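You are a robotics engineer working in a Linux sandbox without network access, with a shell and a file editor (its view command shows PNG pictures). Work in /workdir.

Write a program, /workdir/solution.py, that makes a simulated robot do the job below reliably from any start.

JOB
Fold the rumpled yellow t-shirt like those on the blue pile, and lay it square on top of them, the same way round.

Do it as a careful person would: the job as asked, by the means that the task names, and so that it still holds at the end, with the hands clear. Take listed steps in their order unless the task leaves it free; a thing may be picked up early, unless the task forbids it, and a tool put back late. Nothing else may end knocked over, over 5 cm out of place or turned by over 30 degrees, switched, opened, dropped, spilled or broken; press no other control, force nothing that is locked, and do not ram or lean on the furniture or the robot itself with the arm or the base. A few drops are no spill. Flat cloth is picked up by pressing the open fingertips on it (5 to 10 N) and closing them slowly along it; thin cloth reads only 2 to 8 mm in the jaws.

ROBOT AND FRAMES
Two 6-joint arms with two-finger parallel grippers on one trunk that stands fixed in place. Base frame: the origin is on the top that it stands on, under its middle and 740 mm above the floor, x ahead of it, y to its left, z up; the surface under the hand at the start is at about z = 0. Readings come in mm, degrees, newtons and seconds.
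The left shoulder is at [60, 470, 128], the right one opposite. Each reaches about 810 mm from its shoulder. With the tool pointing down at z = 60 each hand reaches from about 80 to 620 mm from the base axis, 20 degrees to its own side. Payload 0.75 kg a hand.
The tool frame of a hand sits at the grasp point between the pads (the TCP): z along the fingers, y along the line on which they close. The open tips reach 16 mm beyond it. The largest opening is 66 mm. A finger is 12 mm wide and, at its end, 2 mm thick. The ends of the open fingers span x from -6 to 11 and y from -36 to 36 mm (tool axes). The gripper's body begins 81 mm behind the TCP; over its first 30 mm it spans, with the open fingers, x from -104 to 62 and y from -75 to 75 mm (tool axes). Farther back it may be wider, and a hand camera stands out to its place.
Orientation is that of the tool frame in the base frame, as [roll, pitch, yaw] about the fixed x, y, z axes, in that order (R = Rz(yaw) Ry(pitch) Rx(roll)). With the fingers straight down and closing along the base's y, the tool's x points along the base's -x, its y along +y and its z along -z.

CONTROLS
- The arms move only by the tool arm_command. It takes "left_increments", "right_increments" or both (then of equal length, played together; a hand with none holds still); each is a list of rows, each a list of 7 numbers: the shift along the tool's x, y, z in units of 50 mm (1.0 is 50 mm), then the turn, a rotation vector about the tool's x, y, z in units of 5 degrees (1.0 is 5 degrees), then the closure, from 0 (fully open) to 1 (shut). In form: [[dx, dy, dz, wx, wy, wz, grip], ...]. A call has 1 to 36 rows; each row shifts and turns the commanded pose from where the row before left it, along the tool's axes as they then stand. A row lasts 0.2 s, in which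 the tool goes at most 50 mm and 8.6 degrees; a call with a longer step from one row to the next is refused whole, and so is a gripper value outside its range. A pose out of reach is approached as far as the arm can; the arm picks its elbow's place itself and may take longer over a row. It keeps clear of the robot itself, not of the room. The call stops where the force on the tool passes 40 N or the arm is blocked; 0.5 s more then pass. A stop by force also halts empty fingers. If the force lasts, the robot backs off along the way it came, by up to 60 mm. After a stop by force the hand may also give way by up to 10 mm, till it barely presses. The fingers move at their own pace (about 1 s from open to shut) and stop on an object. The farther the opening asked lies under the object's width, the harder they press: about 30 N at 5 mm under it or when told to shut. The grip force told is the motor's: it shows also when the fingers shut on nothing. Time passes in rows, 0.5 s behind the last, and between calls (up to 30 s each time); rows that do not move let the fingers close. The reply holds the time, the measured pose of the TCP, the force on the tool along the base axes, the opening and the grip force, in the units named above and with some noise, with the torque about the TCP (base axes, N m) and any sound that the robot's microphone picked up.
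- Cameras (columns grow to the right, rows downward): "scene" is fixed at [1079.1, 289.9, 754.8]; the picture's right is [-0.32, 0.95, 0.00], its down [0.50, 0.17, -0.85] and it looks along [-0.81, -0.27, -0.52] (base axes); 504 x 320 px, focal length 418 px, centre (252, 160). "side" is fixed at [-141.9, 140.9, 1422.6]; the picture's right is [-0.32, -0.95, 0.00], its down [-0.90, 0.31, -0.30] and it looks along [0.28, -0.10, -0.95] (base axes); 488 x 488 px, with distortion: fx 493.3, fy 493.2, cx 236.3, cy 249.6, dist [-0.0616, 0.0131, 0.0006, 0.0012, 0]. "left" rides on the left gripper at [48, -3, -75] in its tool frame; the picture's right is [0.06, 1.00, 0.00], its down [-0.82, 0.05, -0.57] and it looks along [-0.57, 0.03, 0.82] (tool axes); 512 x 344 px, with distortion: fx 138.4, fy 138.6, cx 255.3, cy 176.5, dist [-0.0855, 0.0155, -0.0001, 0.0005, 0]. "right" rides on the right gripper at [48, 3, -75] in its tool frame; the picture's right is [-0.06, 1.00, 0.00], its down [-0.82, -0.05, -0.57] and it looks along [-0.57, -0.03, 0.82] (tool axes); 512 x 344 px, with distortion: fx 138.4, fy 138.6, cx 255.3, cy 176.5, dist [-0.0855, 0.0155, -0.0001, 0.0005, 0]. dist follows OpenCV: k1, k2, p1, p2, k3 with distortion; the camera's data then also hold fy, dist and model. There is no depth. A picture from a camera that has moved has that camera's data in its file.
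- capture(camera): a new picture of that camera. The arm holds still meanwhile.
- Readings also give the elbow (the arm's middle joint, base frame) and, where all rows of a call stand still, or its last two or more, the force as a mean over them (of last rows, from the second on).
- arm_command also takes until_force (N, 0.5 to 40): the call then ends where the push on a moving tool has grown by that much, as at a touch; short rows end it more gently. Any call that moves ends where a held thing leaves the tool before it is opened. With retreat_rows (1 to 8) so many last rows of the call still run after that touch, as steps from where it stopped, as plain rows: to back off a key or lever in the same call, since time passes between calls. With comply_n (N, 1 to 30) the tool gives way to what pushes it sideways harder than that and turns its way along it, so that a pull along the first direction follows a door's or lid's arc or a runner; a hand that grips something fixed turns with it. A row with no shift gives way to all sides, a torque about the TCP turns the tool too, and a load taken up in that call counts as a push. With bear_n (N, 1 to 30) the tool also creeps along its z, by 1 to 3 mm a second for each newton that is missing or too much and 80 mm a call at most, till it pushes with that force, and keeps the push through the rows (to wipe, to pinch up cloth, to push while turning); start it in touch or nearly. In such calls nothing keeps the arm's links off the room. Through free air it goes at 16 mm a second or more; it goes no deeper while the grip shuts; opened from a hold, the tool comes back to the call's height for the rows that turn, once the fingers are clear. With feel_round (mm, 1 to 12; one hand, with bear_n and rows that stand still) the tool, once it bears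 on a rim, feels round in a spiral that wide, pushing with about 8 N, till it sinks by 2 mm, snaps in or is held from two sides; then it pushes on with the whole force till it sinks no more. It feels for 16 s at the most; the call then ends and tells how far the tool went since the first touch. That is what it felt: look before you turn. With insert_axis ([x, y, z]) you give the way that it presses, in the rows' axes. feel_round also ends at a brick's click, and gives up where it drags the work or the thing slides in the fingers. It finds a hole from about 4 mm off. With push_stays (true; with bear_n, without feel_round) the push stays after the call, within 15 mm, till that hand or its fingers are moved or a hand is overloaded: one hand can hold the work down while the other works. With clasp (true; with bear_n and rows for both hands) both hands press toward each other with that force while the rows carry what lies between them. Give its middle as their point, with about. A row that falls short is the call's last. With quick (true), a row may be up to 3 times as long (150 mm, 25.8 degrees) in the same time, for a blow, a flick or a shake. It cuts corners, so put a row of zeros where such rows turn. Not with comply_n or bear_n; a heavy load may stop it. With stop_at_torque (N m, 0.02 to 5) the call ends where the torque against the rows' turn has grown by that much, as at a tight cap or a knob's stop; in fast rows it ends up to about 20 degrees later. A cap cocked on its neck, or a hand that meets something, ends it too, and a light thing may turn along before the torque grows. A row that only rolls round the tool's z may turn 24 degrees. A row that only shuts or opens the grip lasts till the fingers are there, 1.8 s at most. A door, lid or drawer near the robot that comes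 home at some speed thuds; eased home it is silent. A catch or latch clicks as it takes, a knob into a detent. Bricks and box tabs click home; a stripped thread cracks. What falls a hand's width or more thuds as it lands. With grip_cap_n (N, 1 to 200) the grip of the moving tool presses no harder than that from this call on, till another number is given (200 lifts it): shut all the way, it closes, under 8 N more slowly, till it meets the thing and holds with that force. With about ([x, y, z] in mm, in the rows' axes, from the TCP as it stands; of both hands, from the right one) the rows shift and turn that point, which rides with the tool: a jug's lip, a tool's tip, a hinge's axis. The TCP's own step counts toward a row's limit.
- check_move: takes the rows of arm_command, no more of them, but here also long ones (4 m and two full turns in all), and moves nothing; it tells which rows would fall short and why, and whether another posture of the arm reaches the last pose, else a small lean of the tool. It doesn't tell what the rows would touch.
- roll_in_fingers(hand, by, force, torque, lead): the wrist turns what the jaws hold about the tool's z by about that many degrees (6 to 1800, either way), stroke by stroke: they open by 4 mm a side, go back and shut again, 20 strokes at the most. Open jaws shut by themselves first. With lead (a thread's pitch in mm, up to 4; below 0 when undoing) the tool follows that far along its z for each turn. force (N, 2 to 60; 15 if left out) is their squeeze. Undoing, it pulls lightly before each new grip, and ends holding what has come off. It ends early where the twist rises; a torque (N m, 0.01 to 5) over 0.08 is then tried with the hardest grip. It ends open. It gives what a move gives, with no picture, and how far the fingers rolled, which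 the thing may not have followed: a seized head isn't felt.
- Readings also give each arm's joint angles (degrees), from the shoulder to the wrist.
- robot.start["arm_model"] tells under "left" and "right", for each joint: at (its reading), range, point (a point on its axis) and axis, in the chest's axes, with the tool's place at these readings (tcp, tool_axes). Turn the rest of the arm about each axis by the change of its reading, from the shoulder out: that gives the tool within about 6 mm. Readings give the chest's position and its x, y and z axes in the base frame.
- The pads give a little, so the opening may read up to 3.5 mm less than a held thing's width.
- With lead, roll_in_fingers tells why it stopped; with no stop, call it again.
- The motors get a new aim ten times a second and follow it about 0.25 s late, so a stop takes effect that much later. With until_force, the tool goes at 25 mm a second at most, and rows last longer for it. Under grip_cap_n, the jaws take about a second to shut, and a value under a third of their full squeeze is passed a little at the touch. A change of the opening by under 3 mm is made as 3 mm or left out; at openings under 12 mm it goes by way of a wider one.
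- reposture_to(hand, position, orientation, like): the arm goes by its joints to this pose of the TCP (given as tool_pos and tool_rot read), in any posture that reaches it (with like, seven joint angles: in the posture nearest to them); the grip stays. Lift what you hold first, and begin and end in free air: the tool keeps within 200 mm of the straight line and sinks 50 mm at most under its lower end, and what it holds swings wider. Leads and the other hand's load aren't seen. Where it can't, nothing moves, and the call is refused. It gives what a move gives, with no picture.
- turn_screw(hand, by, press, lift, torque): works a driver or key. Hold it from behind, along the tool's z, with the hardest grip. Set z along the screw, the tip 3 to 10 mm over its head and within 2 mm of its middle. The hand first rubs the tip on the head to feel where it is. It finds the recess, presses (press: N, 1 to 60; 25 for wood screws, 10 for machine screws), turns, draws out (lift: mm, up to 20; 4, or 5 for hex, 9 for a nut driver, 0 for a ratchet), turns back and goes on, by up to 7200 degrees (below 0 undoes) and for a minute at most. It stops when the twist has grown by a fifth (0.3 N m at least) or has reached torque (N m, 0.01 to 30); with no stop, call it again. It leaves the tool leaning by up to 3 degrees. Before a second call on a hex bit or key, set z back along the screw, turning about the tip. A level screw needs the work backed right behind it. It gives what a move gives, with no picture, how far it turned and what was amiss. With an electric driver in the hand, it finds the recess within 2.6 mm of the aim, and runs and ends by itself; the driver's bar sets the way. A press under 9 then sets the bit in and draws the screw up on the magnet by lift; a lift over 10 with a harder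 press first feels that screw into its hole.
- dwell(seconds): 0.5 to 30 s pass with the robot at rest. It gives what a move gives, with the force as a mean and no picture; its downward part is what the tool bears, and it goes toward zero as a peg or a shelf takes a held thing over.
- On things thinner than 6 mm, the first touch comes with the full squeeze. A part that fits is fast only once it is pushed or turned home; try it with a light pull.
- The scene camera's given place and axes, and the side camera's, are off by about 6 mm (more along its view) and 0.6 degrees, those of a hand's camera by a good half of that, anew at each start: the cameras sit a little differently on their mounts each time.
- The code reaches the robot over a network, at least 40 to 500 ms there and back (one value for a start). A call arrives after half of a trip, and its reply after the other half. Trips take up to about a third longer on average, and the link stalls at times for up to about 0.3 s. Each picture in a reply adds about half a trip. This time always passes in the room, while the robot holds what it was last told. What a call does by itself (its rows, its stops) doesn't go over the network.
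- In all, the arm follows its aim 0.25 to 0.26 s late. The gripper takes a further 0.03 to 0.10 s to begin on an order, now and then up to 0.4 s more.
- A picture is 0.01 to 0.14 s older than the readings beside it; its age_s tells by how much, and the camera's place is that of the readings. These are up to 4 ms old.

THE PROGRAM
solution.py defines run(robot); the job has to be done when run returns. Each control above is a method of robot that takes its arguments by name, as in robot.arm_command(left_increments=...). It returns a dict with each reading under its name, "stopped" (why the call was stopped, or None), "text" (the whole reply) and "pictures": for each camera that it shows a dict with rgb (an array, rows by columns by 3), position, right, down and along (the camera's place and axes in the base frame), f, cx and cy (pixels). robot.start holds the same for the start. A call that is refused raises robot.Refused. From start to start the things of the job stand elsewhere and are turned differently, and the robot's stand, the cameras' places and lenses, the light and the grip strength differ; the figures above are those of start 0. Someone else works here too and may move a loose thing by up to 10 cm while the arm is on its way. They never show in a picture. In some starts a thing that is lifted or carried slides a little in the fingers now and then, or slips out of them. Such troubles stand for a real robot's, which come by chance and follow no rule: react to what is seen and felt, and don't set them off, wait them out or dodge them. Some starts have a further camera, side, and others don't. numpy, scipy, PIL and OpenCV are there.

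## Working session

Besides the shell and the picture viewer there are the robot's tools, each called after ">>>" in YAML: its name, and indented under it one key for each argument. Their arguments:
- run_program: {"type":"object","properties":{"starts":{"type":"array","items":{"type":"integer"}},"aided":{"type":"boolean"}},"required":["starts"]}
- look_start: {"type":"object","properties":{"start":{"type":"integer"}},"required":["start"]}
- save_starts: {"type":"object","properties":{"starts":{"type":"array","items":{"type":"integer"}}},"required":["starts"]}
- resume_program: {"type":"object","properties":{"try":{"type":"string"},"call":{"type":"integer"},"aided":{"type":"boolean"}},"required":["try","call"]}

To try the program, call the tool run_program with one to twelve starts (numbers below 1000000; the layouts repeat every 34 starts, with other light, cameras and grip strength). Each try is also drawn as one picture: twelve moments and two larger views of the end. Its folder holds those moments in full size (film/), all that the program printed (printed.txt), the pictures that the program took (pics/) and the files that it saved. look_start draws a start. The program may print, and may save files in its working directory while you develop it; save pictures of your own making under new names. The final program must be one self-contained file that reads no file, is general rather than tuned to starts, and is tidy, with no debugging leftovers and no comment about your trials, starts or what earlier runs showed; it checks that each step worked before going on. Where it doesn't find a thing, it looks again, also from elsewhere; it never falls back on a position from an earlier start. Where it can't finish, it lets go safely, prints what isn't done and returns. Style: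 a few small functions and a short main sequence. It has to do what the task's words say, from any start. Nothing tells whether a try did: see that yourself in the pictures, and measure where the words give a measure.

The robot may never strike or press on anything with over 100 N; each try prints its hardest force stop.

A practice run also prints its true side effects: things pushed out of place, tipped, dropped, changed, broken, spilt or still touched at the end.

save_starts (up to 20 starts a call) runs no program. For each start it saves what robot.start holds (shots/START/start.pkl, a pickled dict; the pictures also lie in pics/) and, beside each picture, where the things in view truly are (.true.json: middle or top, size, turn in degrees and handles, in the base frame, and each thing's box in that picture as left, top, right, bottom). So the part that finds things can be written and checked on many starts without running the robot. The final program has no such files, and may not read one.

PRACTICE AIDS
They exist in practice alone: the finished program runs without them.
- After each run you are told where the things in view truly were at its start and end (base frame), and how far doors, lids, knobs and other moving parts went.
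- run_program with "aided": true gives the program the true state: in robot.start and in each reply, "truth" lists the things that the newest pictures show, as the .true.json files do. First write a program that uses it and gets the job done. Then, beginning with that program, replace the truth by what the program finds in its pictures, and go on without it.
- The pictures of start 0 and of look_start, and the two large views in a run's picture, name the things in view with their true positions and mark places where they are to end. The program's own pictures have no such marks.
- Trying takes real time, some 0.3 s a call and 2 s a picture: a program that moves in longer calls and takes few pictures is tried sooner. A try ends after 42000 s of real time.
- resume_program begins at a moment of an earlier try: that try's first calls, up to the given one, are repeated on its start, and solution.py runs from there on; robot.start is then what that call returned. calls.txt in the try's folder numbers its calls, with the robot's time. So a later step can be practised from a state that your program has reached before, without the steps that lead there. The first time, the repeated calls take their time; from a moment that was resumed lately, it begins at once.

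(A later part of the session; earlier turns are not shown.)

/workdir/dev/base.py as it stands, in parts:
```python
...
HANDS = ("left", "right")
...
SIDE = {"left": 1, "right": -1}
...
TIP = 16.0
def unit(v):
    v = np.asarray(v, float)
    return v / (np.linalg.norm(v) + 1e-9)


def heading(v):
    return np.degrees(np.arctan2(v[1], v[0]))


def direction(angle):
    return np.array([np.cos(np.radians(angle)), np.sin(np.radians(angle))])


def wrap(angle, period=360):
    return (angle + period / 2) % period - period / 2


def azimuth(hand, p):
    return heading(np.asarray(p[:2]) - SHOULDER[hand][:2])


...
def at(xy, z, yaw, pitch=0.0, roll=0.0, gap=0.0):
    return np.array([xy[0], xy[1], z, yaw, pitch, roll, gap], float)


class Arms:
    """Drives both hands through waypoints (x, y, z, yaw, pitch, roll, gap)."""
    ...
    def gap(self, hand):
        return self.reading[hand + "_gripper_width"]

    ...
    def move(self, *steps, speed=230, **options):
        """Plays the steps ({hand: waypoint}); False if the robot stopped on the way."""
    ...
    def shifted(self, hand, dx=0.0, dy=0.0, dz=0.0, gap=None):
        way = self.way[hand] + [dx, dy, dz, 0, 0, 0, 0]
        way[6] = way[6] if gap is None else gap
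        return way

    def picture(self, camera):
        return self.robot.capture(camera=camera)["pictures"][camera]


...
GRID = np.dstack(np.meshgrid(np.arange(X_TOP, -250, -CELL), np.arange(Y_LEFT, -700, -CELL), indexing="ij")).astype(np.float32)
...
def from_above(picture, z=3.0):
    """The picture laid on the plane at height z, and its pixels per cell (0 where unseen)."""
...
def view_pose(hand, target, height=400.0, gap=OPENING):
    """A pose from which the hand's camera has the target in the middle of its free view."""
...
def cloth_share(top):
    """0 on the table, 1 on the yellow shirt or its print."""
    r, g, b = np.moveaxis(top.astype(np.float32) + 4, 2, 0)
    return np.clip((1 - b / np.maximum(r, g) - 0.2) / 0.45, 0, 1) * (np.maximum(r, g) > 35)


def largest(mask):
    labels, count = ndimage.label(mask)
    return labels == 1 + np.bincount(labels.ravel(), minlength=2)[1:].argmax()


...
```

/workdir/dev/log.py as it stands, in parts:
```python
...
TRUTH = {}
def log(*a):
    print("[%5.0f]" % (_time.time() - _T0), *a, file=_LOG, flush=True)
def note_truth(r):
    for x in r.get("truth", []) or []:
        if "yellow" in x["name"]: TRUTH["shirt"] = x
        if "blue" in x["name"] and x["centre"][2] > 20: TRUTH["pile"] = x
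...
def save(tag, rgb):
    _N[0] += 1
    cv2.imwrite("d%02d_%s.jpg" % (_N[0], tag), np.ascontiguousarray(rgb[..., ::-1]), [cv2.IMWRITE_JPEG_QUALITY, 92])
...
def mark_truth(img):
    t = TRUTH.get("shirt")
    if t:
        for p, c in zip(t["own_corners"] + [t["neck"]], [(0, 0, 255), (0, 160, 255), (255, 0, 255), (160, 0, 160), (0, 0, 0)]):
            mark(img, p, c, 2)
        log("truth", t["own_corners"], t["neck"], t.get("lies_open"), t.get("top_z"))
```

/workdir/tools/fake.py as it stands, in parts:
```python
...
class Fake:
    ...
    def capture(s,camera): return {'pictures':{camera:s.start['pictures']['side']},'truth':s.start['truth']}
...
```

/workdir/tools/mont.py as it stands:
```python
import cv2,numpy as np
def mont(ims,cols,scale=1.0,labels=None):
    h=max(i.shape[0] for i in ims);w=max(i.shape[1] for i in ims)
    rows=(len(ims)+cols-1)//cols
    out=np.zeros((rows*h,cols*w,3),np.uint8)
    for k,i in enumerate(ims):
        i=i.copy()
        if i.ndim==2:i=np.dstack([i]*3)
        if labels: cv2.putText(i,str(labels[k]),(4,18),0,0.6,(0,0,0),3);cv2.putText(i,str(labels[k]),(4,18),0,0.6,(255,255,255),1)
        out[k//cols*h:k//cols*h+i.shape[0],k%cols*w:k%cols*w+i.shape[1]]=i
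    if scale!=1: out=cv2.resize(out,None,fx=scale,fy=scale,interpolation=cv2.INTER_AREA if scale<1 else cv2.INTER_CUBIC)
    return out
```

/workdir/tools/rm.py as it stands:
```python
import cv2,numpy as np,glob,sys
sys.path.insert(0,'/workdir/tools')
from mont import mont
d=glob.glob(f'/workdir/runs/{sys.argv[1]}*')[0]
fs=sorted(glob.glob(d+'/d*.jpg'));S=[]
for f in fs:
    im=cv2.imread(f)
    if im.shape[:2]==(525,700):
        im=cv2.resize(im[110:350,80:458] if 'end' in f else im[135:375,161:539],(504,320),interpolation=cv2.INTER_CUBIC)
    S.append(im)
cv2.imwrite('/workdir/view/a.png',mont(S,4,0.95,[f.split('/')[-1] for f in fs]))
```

View /workdir/view/a.png

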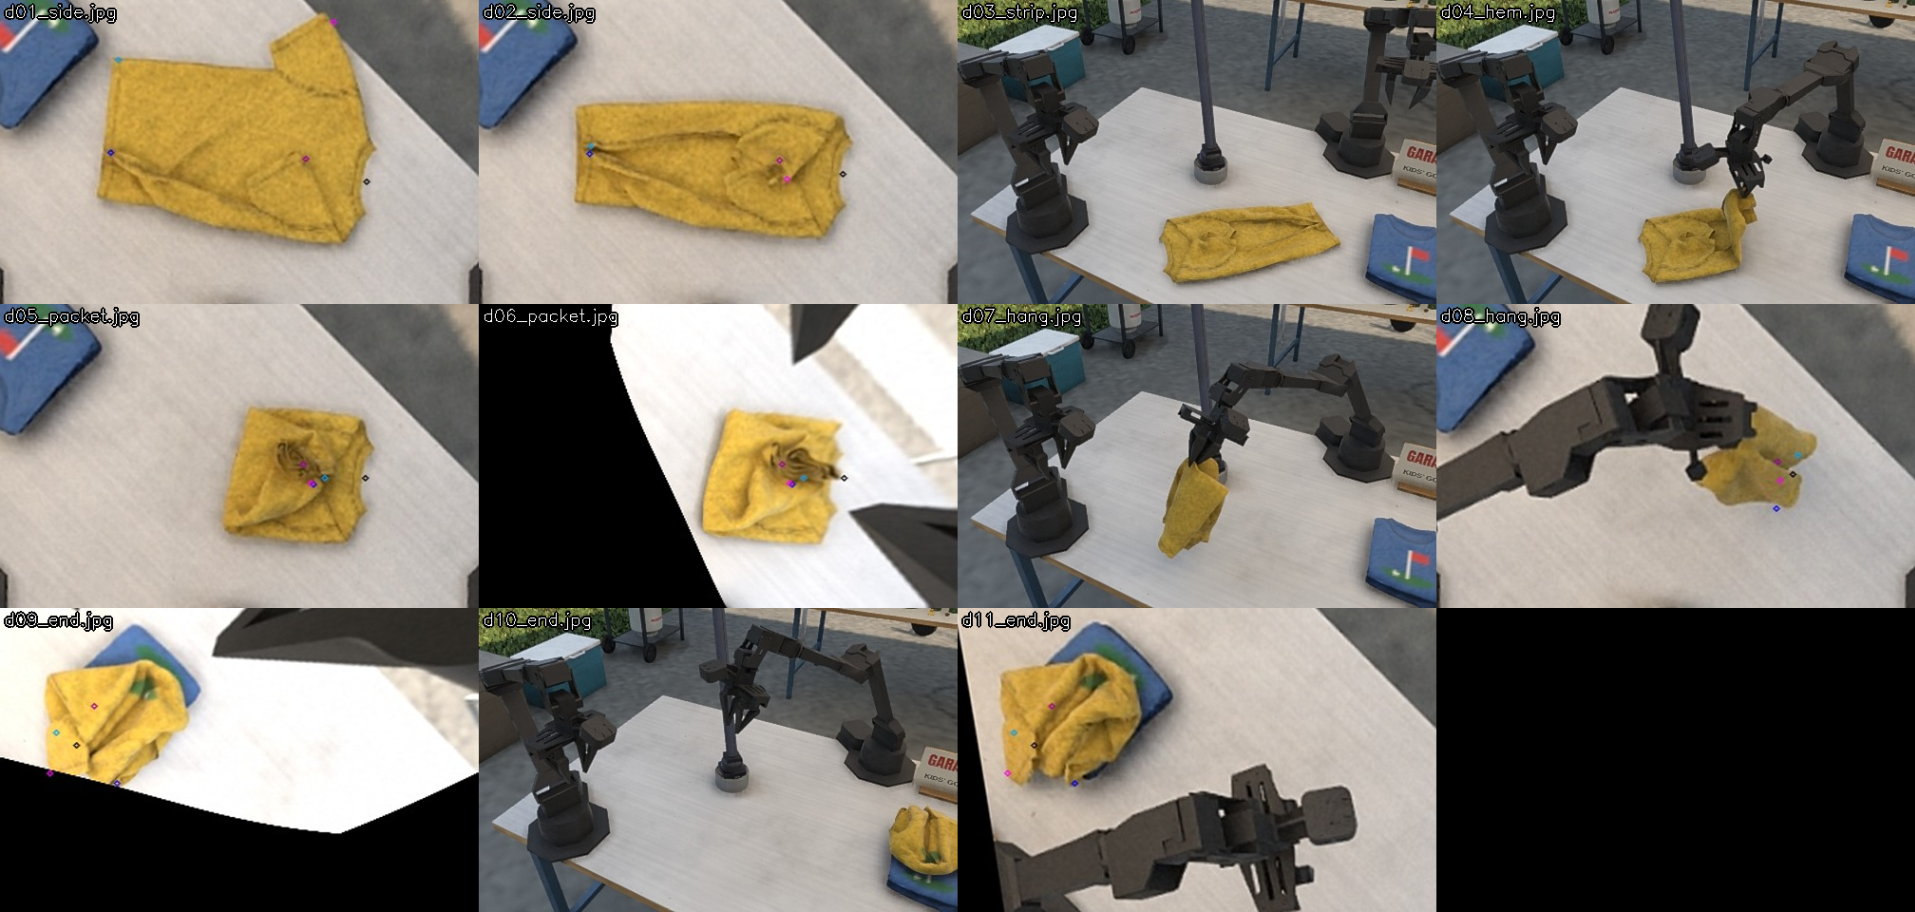

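```bash
cd /workdir
cat > dev/exp7.py <<'E'

def side(arms, tag, z=3.):
    r = arms.robot.capture(camera="side"); note_truth(r)
    img = from_above(r["pictures"]["side"], z)[0].copy(); mark_truth(img); save(tag, img)

def look(arms, h, tag, z=3.):
    r = arms.robot.capture(camera=h); note_truth(r)
    top, w = from_above(r["pictures"][h], z)
    m = cloth_share(top) > 0.5
    m = ndimage.binary_opening(m & (w > 0) & (np.hypot(GRID[..., 0] - 300, GRID[..., 1] - 100) < 480), iterations=2)
    m = ndimage.binary_fill_holes(largest(ndimage.binary_closing(m, iterations=3)))
    img = top.copy(); mark_truth(img); save(tag, img)
    return m

def scene(arms, tag):
    save(tag, arms.picture("scene")["rgb"])

def pinch(arms, goals, gap=50, press=7):
    W = {h: (lambda z, g, p=p, yaw=azimuth(h, p) + wrap(yaw + 90 - azimuth(h, p), 180): at(p, z, yaw, gap=g)) for h, (p, yaw) in goals.items()}
    arms.move({h: W[h](110, gap) for h in W}, {h: W[h](60, gap) for h in W})
    arms.move({**{h: W[h](18, gap) for h in W}, "speed": 70})
    arms.move({**{h: W[h](18, gap) for h in W}, "rows": 2}, {**{h: W[h](18, 0) for h in W}, "rows": 1}, bear_n=press)
    log("pinched", {h: arms.gap(h) for h in goals})

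def release(arms, hands, gap=40):
    arms.move({h: arms.shifted(h, gap=gap) for h in hands}, {h: arms.shifted(h, dz=40, gap=gap) for h in hands}, {h: arms.shifted(h, dz=130, gap=gap) for h in hands})

def run(robot):
    try: main(robot)
    except Exception: log(_tb.format_exc()); print("crash")

AWAY = {h: at((230, SIDE[h] * 400), 300, -SIDE[h] * 40, gap=40) for h in HANDS}

def side_folds(arms, hem_travel, sleeve_travel, sleeve_du):
    a = unit([250 - 297, -200 - 207]); n = np.array([-a[1], a[0]]); d = heading(a)
    for s, o in ((-1, np.array([297., 207.])), (1, np.array([286., 208.]))):
        def B(u, v): return o + a * u + n * v
        P = {"left": B(18, s * 149), "right": B(316, s * (234 if s < 0 else 238))}
        Q = {"left": P["left"] - n * s * hem_travel + a * 4, "right": P["right"] - n * s * sleeve_travel + a * sleeve_du}
        pinch(arms, {h: (P[h], d + 90) for h in HANDS}, 36)
        F = {h: (P[h] + Q[h]) / 2 for h in HANDS}
        steps = []
        for ang in (-60, -30, 0, 30, 60, 90):
            k = 1 - 0.10 * abs(np.sin(np.radians(2 * ang)))
            steps.append({h: at(F[h] + (F[h] - P[h]) * k * np.sin(np.radians(ang)), TIP + max(16, np.linalg.norm(F[h] - P[h]) * k * 0.85 * np.cos(np.radians(ang))), arms.way[h][3]) for h in HANDS})
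        arms.move(*steps, speed=200); release(arms, HANDS, 36)
    arms.move(AWAY); side(arms, "strip")
    neck = np.array(TRUTH["shirt"]["neck"][:2]); c = np.array(TRUTH["shirt"]["own_corners"])[:2, :2].mean(0)
    a = unit(neck - c); return neck - a * 406, a, np.array([-a[1], a[0]])

def scoop(arms, h, edge, a, tilt):
    yaw = azimuth(h, edge) + wrap(heading(a) + 90 - azimuth(h, edge), 180); roll = -tilt * np.sign(direction(yaw - 90) @ a)
    def tip_at(uu, z, gap):
        t = np.radians(tilt); half = gap / 2 + 2
        return at(edge + a * (uu - 16 * np.sin(t) + half * np.cos(t)), z + 16 * np.cos(t) + half * np.sin(t), yaw, roll=roll, gap=gap)
    arms.move({h: tip_at(-18, 70, 66)}, {h: tip_at(-18, 35, 66)}); arms.move({h: tip_at(-18, -3, 66), "speed": 80})
    if tilt < 20:
        w = arms.way[h].copy(); w2 = w.copy(); w2[6] = 0
        arms.move({h: w, "rows": 2}, {h: w2, "rows": 1}, bear_n=10)
    else:
        arms.move({h: tip_at(25, -3, 66), "speed": 50}, {h: tip_at(50, -1, 0), "rows": 6}, {"rows": 2})
    log("spine", arms.gap(h)); return yaw, roll

def main(robot):
    arms = Arms(robot); note_truth(robot.start)
    pile, cdir = np.array([441., 344]), direction(136)
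    o, a, n = side_folds(arms, 146, 250, -6); d = heading(a)
    def B(u, v): return o + a * u + n * v
    h = "left"
    pinch(arms, {h: (B(14, 0), d)}, 54, 10)
    yaw = arms.way[h][3]
    arms.move({h: at(B(50, 0), 80, yaw)}, {h: at(B(115, 0), 145, yaw)}, {h: at(B(180, 0), 170, yaw)}, speed=200); scene(arms, "hem")
    arms.move({h: at(B(250, 0), 140, yaw)}, {h: at(B(315, 0), 85, yaw)}, {h: at(B(340, 0), 55, yaw)}, speed=200)
    release(arms, [h], 54)
    arms.move({h: view_pose(h, B(280, 0), 220)}); m = look(arms, h, "packet", 15.); scene(arms, "packet")
    pts = GRID[m] - o; u, v = pts @ a, pts @ n
    u0 = np.percentile(u, 1); near = u < u0 + 60; v0 = (np.percentile(v[near], 2) + np.percentile(v[near], 98)) / 2
    log("packet u", u0, u.max(), "v", v.min(), v.max(), v0)
    yaw, roll = scoop(arms, h, B(u0, v0), a, 50); scene(arms, "spine")
    p = arms.way[h][:2].copy(); turn = wrap(heading(cdir) - heading(-a))
    arms.move({h: at(p, 120, yaw, roll=roll * 0.7)}, speed=150); scene(arms, "low")
    arms.move({h: at(p + a * 20, 200, yaw, roll=roll * 0.3)}, speed=150); scene(arms, "semi")
    arms.move({h: at(p + a * 20, 300, yaw)}, speed=150); scene(arms, "hang")
    arms.move({h: at((350, 130), 320, yaw + turn)}, speed=150); scene(arms, "hang"); side(arms, "hang")
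    arms.move({h: at(pile + cdir * 150, 320, yaw + turn)}, speed=150)
    arms.move({h: at(pile + cdir * 150, 262, yaw + turn)}, {h: at(pile + cdir * 60, 220, yaw + turn)}, {h: at(pile - cdir * 25, 155, yaw + turn)}, {h: at(pile - cdir * 90, 80, yaw + turn)}, speed=130)
    arms.move({h: arms.shifted(h, gap=50)}, {h: arms.shifted(h, *(-cdir * 10), 30, gap=50)}, {h: arms.shifted(h, *(-cdir * 10), 130, gap=50)})
    arms.move({h: at((150, -50), 300, -80, gap=40)}); scene(arms, "end"); side(arms, "end", 60.)
    log(TRUTH["shirt"], _time.strftime("%T"))
E
cat dev/base.py dev/log.py dev/exp7.py > solution.py; python tools/fake.py 17 100
```

```text
 -23.0, 1.0]], 'lies_open': 0.2, 'neck': [162.0, 154.0, 2.0], 'box': [121, 209, 218, 285]} 02:44:48
```

>>> resume_program:
  try: "008_start119"
  call: 39
  aided: true

```text
start 119: the program ran to its end; ended at 180 s after 41 calls; force stops 0; side effects: none; picture: runs/016_start119/film.png
truly, at the start (base frame, mm): yellow t-shirt middle [202.0, 60.0, 28.0], its own corners (two of the hem, then the upper outer ends) [[222.0, -2.0, 2.0], [278.0, 71.0, 2.0], [284.0, 111.0, 1.0], [158.0, -23.0, 1.0]], the middle of its top edge [162.0, 154.0, 2.0], 20% lying open; folded blue t-shirt middle [441.0, 344.0, 31.0], turned 46.0 degrees; folded blue t-shirt middle [448.0, 349.0, 10.0], turned 44.0 degrees; sale sign middle [262.0, 587.0, 71.0], turned 45.0 degrees
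truly, at the end (base frame, mm): yellow t-shirt middle [464.0, 333.0, 60.0], its own corners (two of the hem, then the upper outer ends) [[424.0, 379.0, 50.0], [420.0, 384.0, 43.0], [426.0, 357.0, 73.0], [466.0, 371.0, 76.0]], the middle of its top edge [389.0, 422.0, 77.0], 26% lying open
```

```bash
cd /workdir; grep -E "pinch|truth|origin|packet|spine|name|reach|Error" runs/016_start119/log.txt | cut -c1-330; python tools/rm.py 016
```

```text
[   21] pinched {'left': 2.3, 'right': 2.3}
[  101] pinched {'left': 2.3, 'right': 2.3}
[  137] truth [[295.0, 197.0, 8.0], [288.0, 207.0, 20.0], [252.0, -116.0, 14.0], [273.0, -104.0, 18.0]] [257.0, -197.0, 3.0] 0.5 39.0
[  161] pinched {'left': 6.8}
[  211] truth [[267.0, -149.0, 39.0], [249.0, -160.0, 44.0], [252.0, -110.0, 10.0], [275.0, -101.0, 13.0]] [261.0, -190.0, 3.0] 0.28 68.0
[  211] packet u 185.32691758249933 389.68868095726776 v -104.99545503285344 85.4293630308691 -10.389804596765806
[  232] spine 7.4
[  323] truth [[375.0, 113.0, 168.0], [378.0, 108.0, 149.0], [346.0, 119.0, 213.0], [367.0, 135.0, 223.0]] [342.0, 153.0, 134.0] 0.1 351.0
[  394] truth [[424.0, 379.0, 50.0], [420.0, 384.0, 43.0], [426.0, 357.0, 73.0], [466.0, 371.0, 76.0]] [389.0, 422.0, 77.0] 0.26 92.0
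[  394] {'name': 'yellow t-shirt', 'centre': [464.0, 333.0, 60.0], 'corners': [[422.0, 473.0, 58.0], [340.0, 363.0, 44.0], [464.0, 209.0, 60.0], [585.0, 341.0, 64.0]], 'top_z': 92.0, 'own_corners': [[424.0, 379.0, 50.0], [420.0, 384.0, 43.0], [426.0, 357.0, 73.0], [466.0, 371.0, 76.0]], 'lies_open': 0.26, 'neck': [389.0, 422.0, 
```

View /workdir/view/a.png

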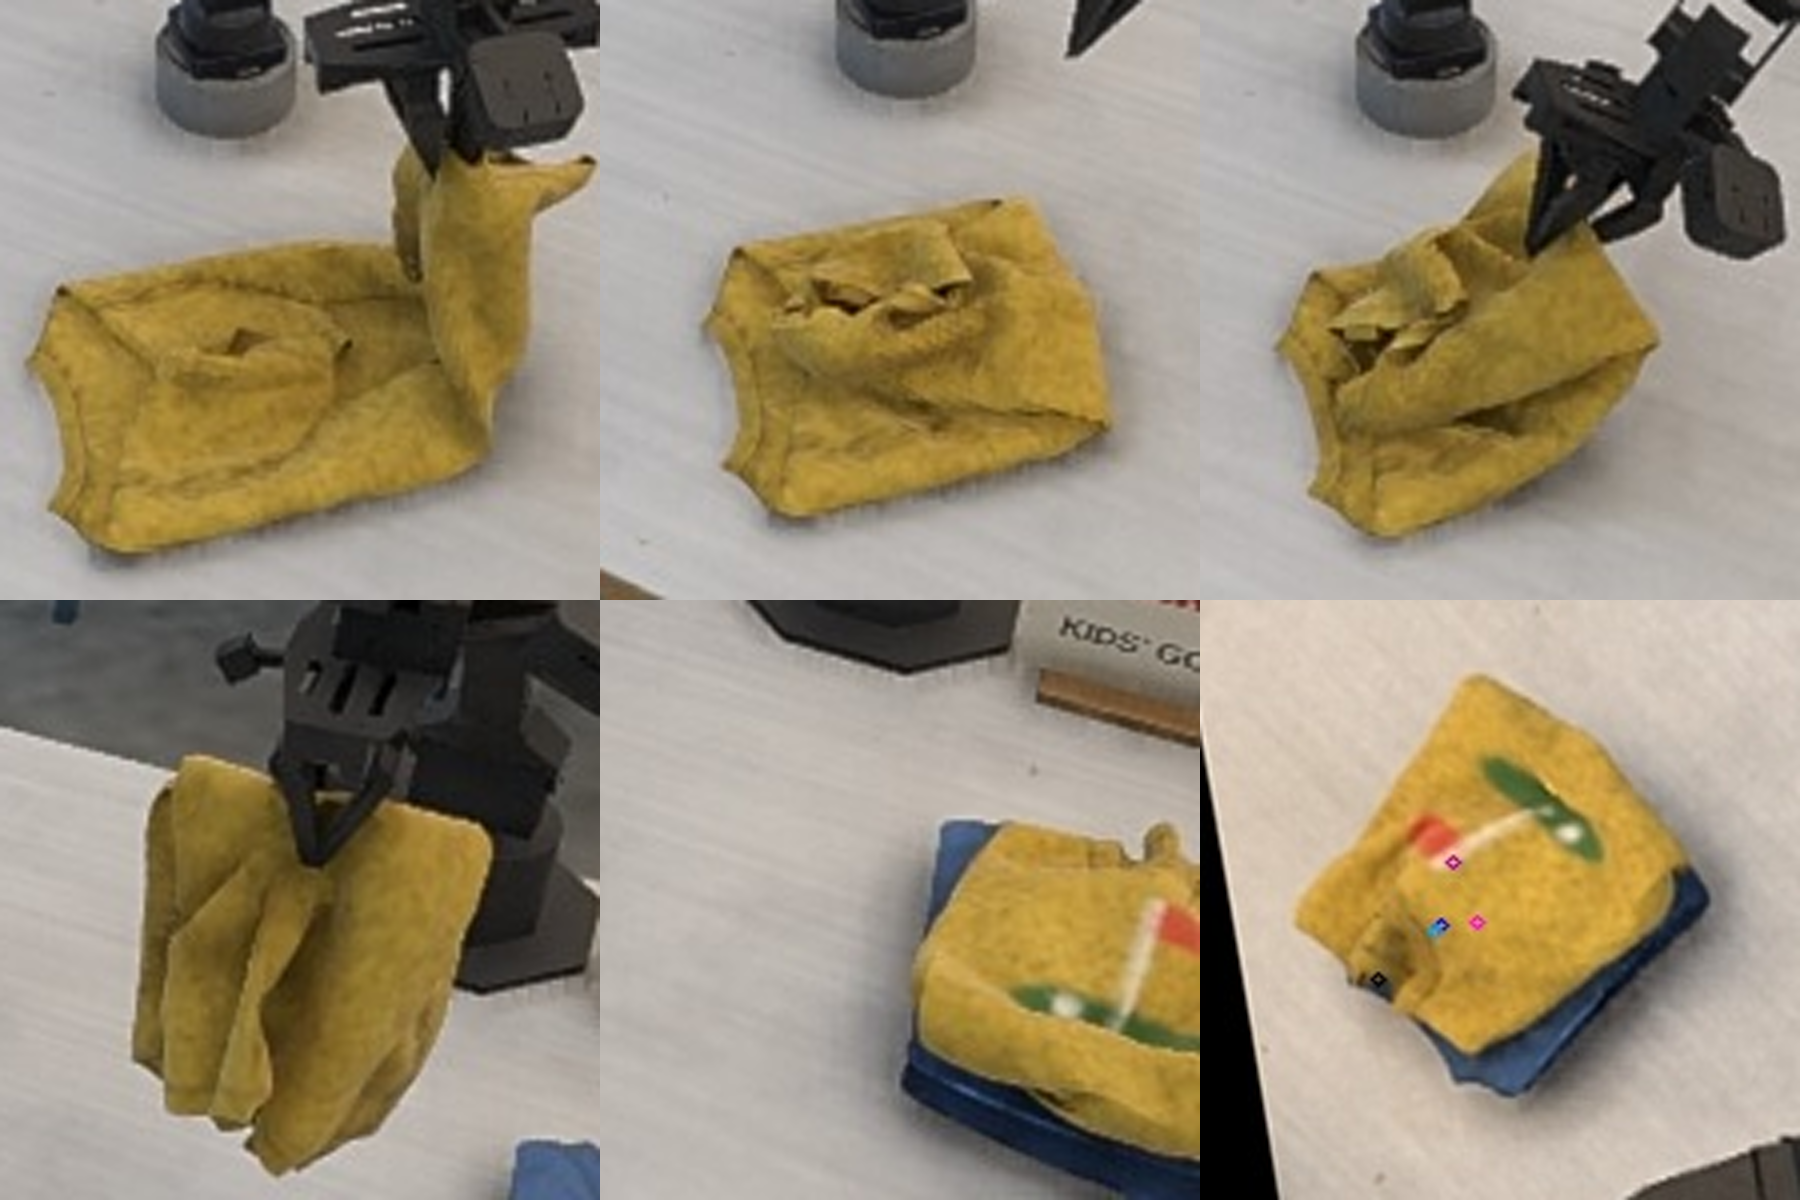

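```bash
cd /workdir; python - <<'E'
import cv2,numpy as np
r='runs/016_start119/'
a=cv2.resize(cv2.imread(r+'d12_end.jpg')[80:280,80:280],None,fx=3,fy=3,interpolation=cv2.INTER_CUBIC)
b=cv2.resize(cv2.imread(r+'d09_hang.jpg')[90:240,310:460],None,fx=4,fy=4,interpolation=cv2.INTER_CUBIC)
c=cv2.resize(cv2.imread(r+'d04_packet.jpg')[170:320,190:340],None,fx=4,fy=4,interpolation=cv2.INTER_CUBIC)
d=cv2.resize(cv2.imread(r+'d02_hem.jpg')[160:310,210:360],None,fx=4,fy=4,interpolation=cv2.INTER_CUBIC)
e=cv2.resize(cv2.imread(r+'d11_end.jpg')[170:320,354:504],None,fx=4,fy=4,interpolation=cv2.INTER_CUBIC)
f=cv2.resize(cv2.imread(r+'d06_low.jpg')[160:310,210:360],None,fx=4,fy=4,interpolation=cv2.INTER_CUBIC)
cv2.imwrite('view/a.png',np.vstack([np.hstack([d,c,f]),np.hstack([b,e,a])]))
E
```

```text
(no output)
```

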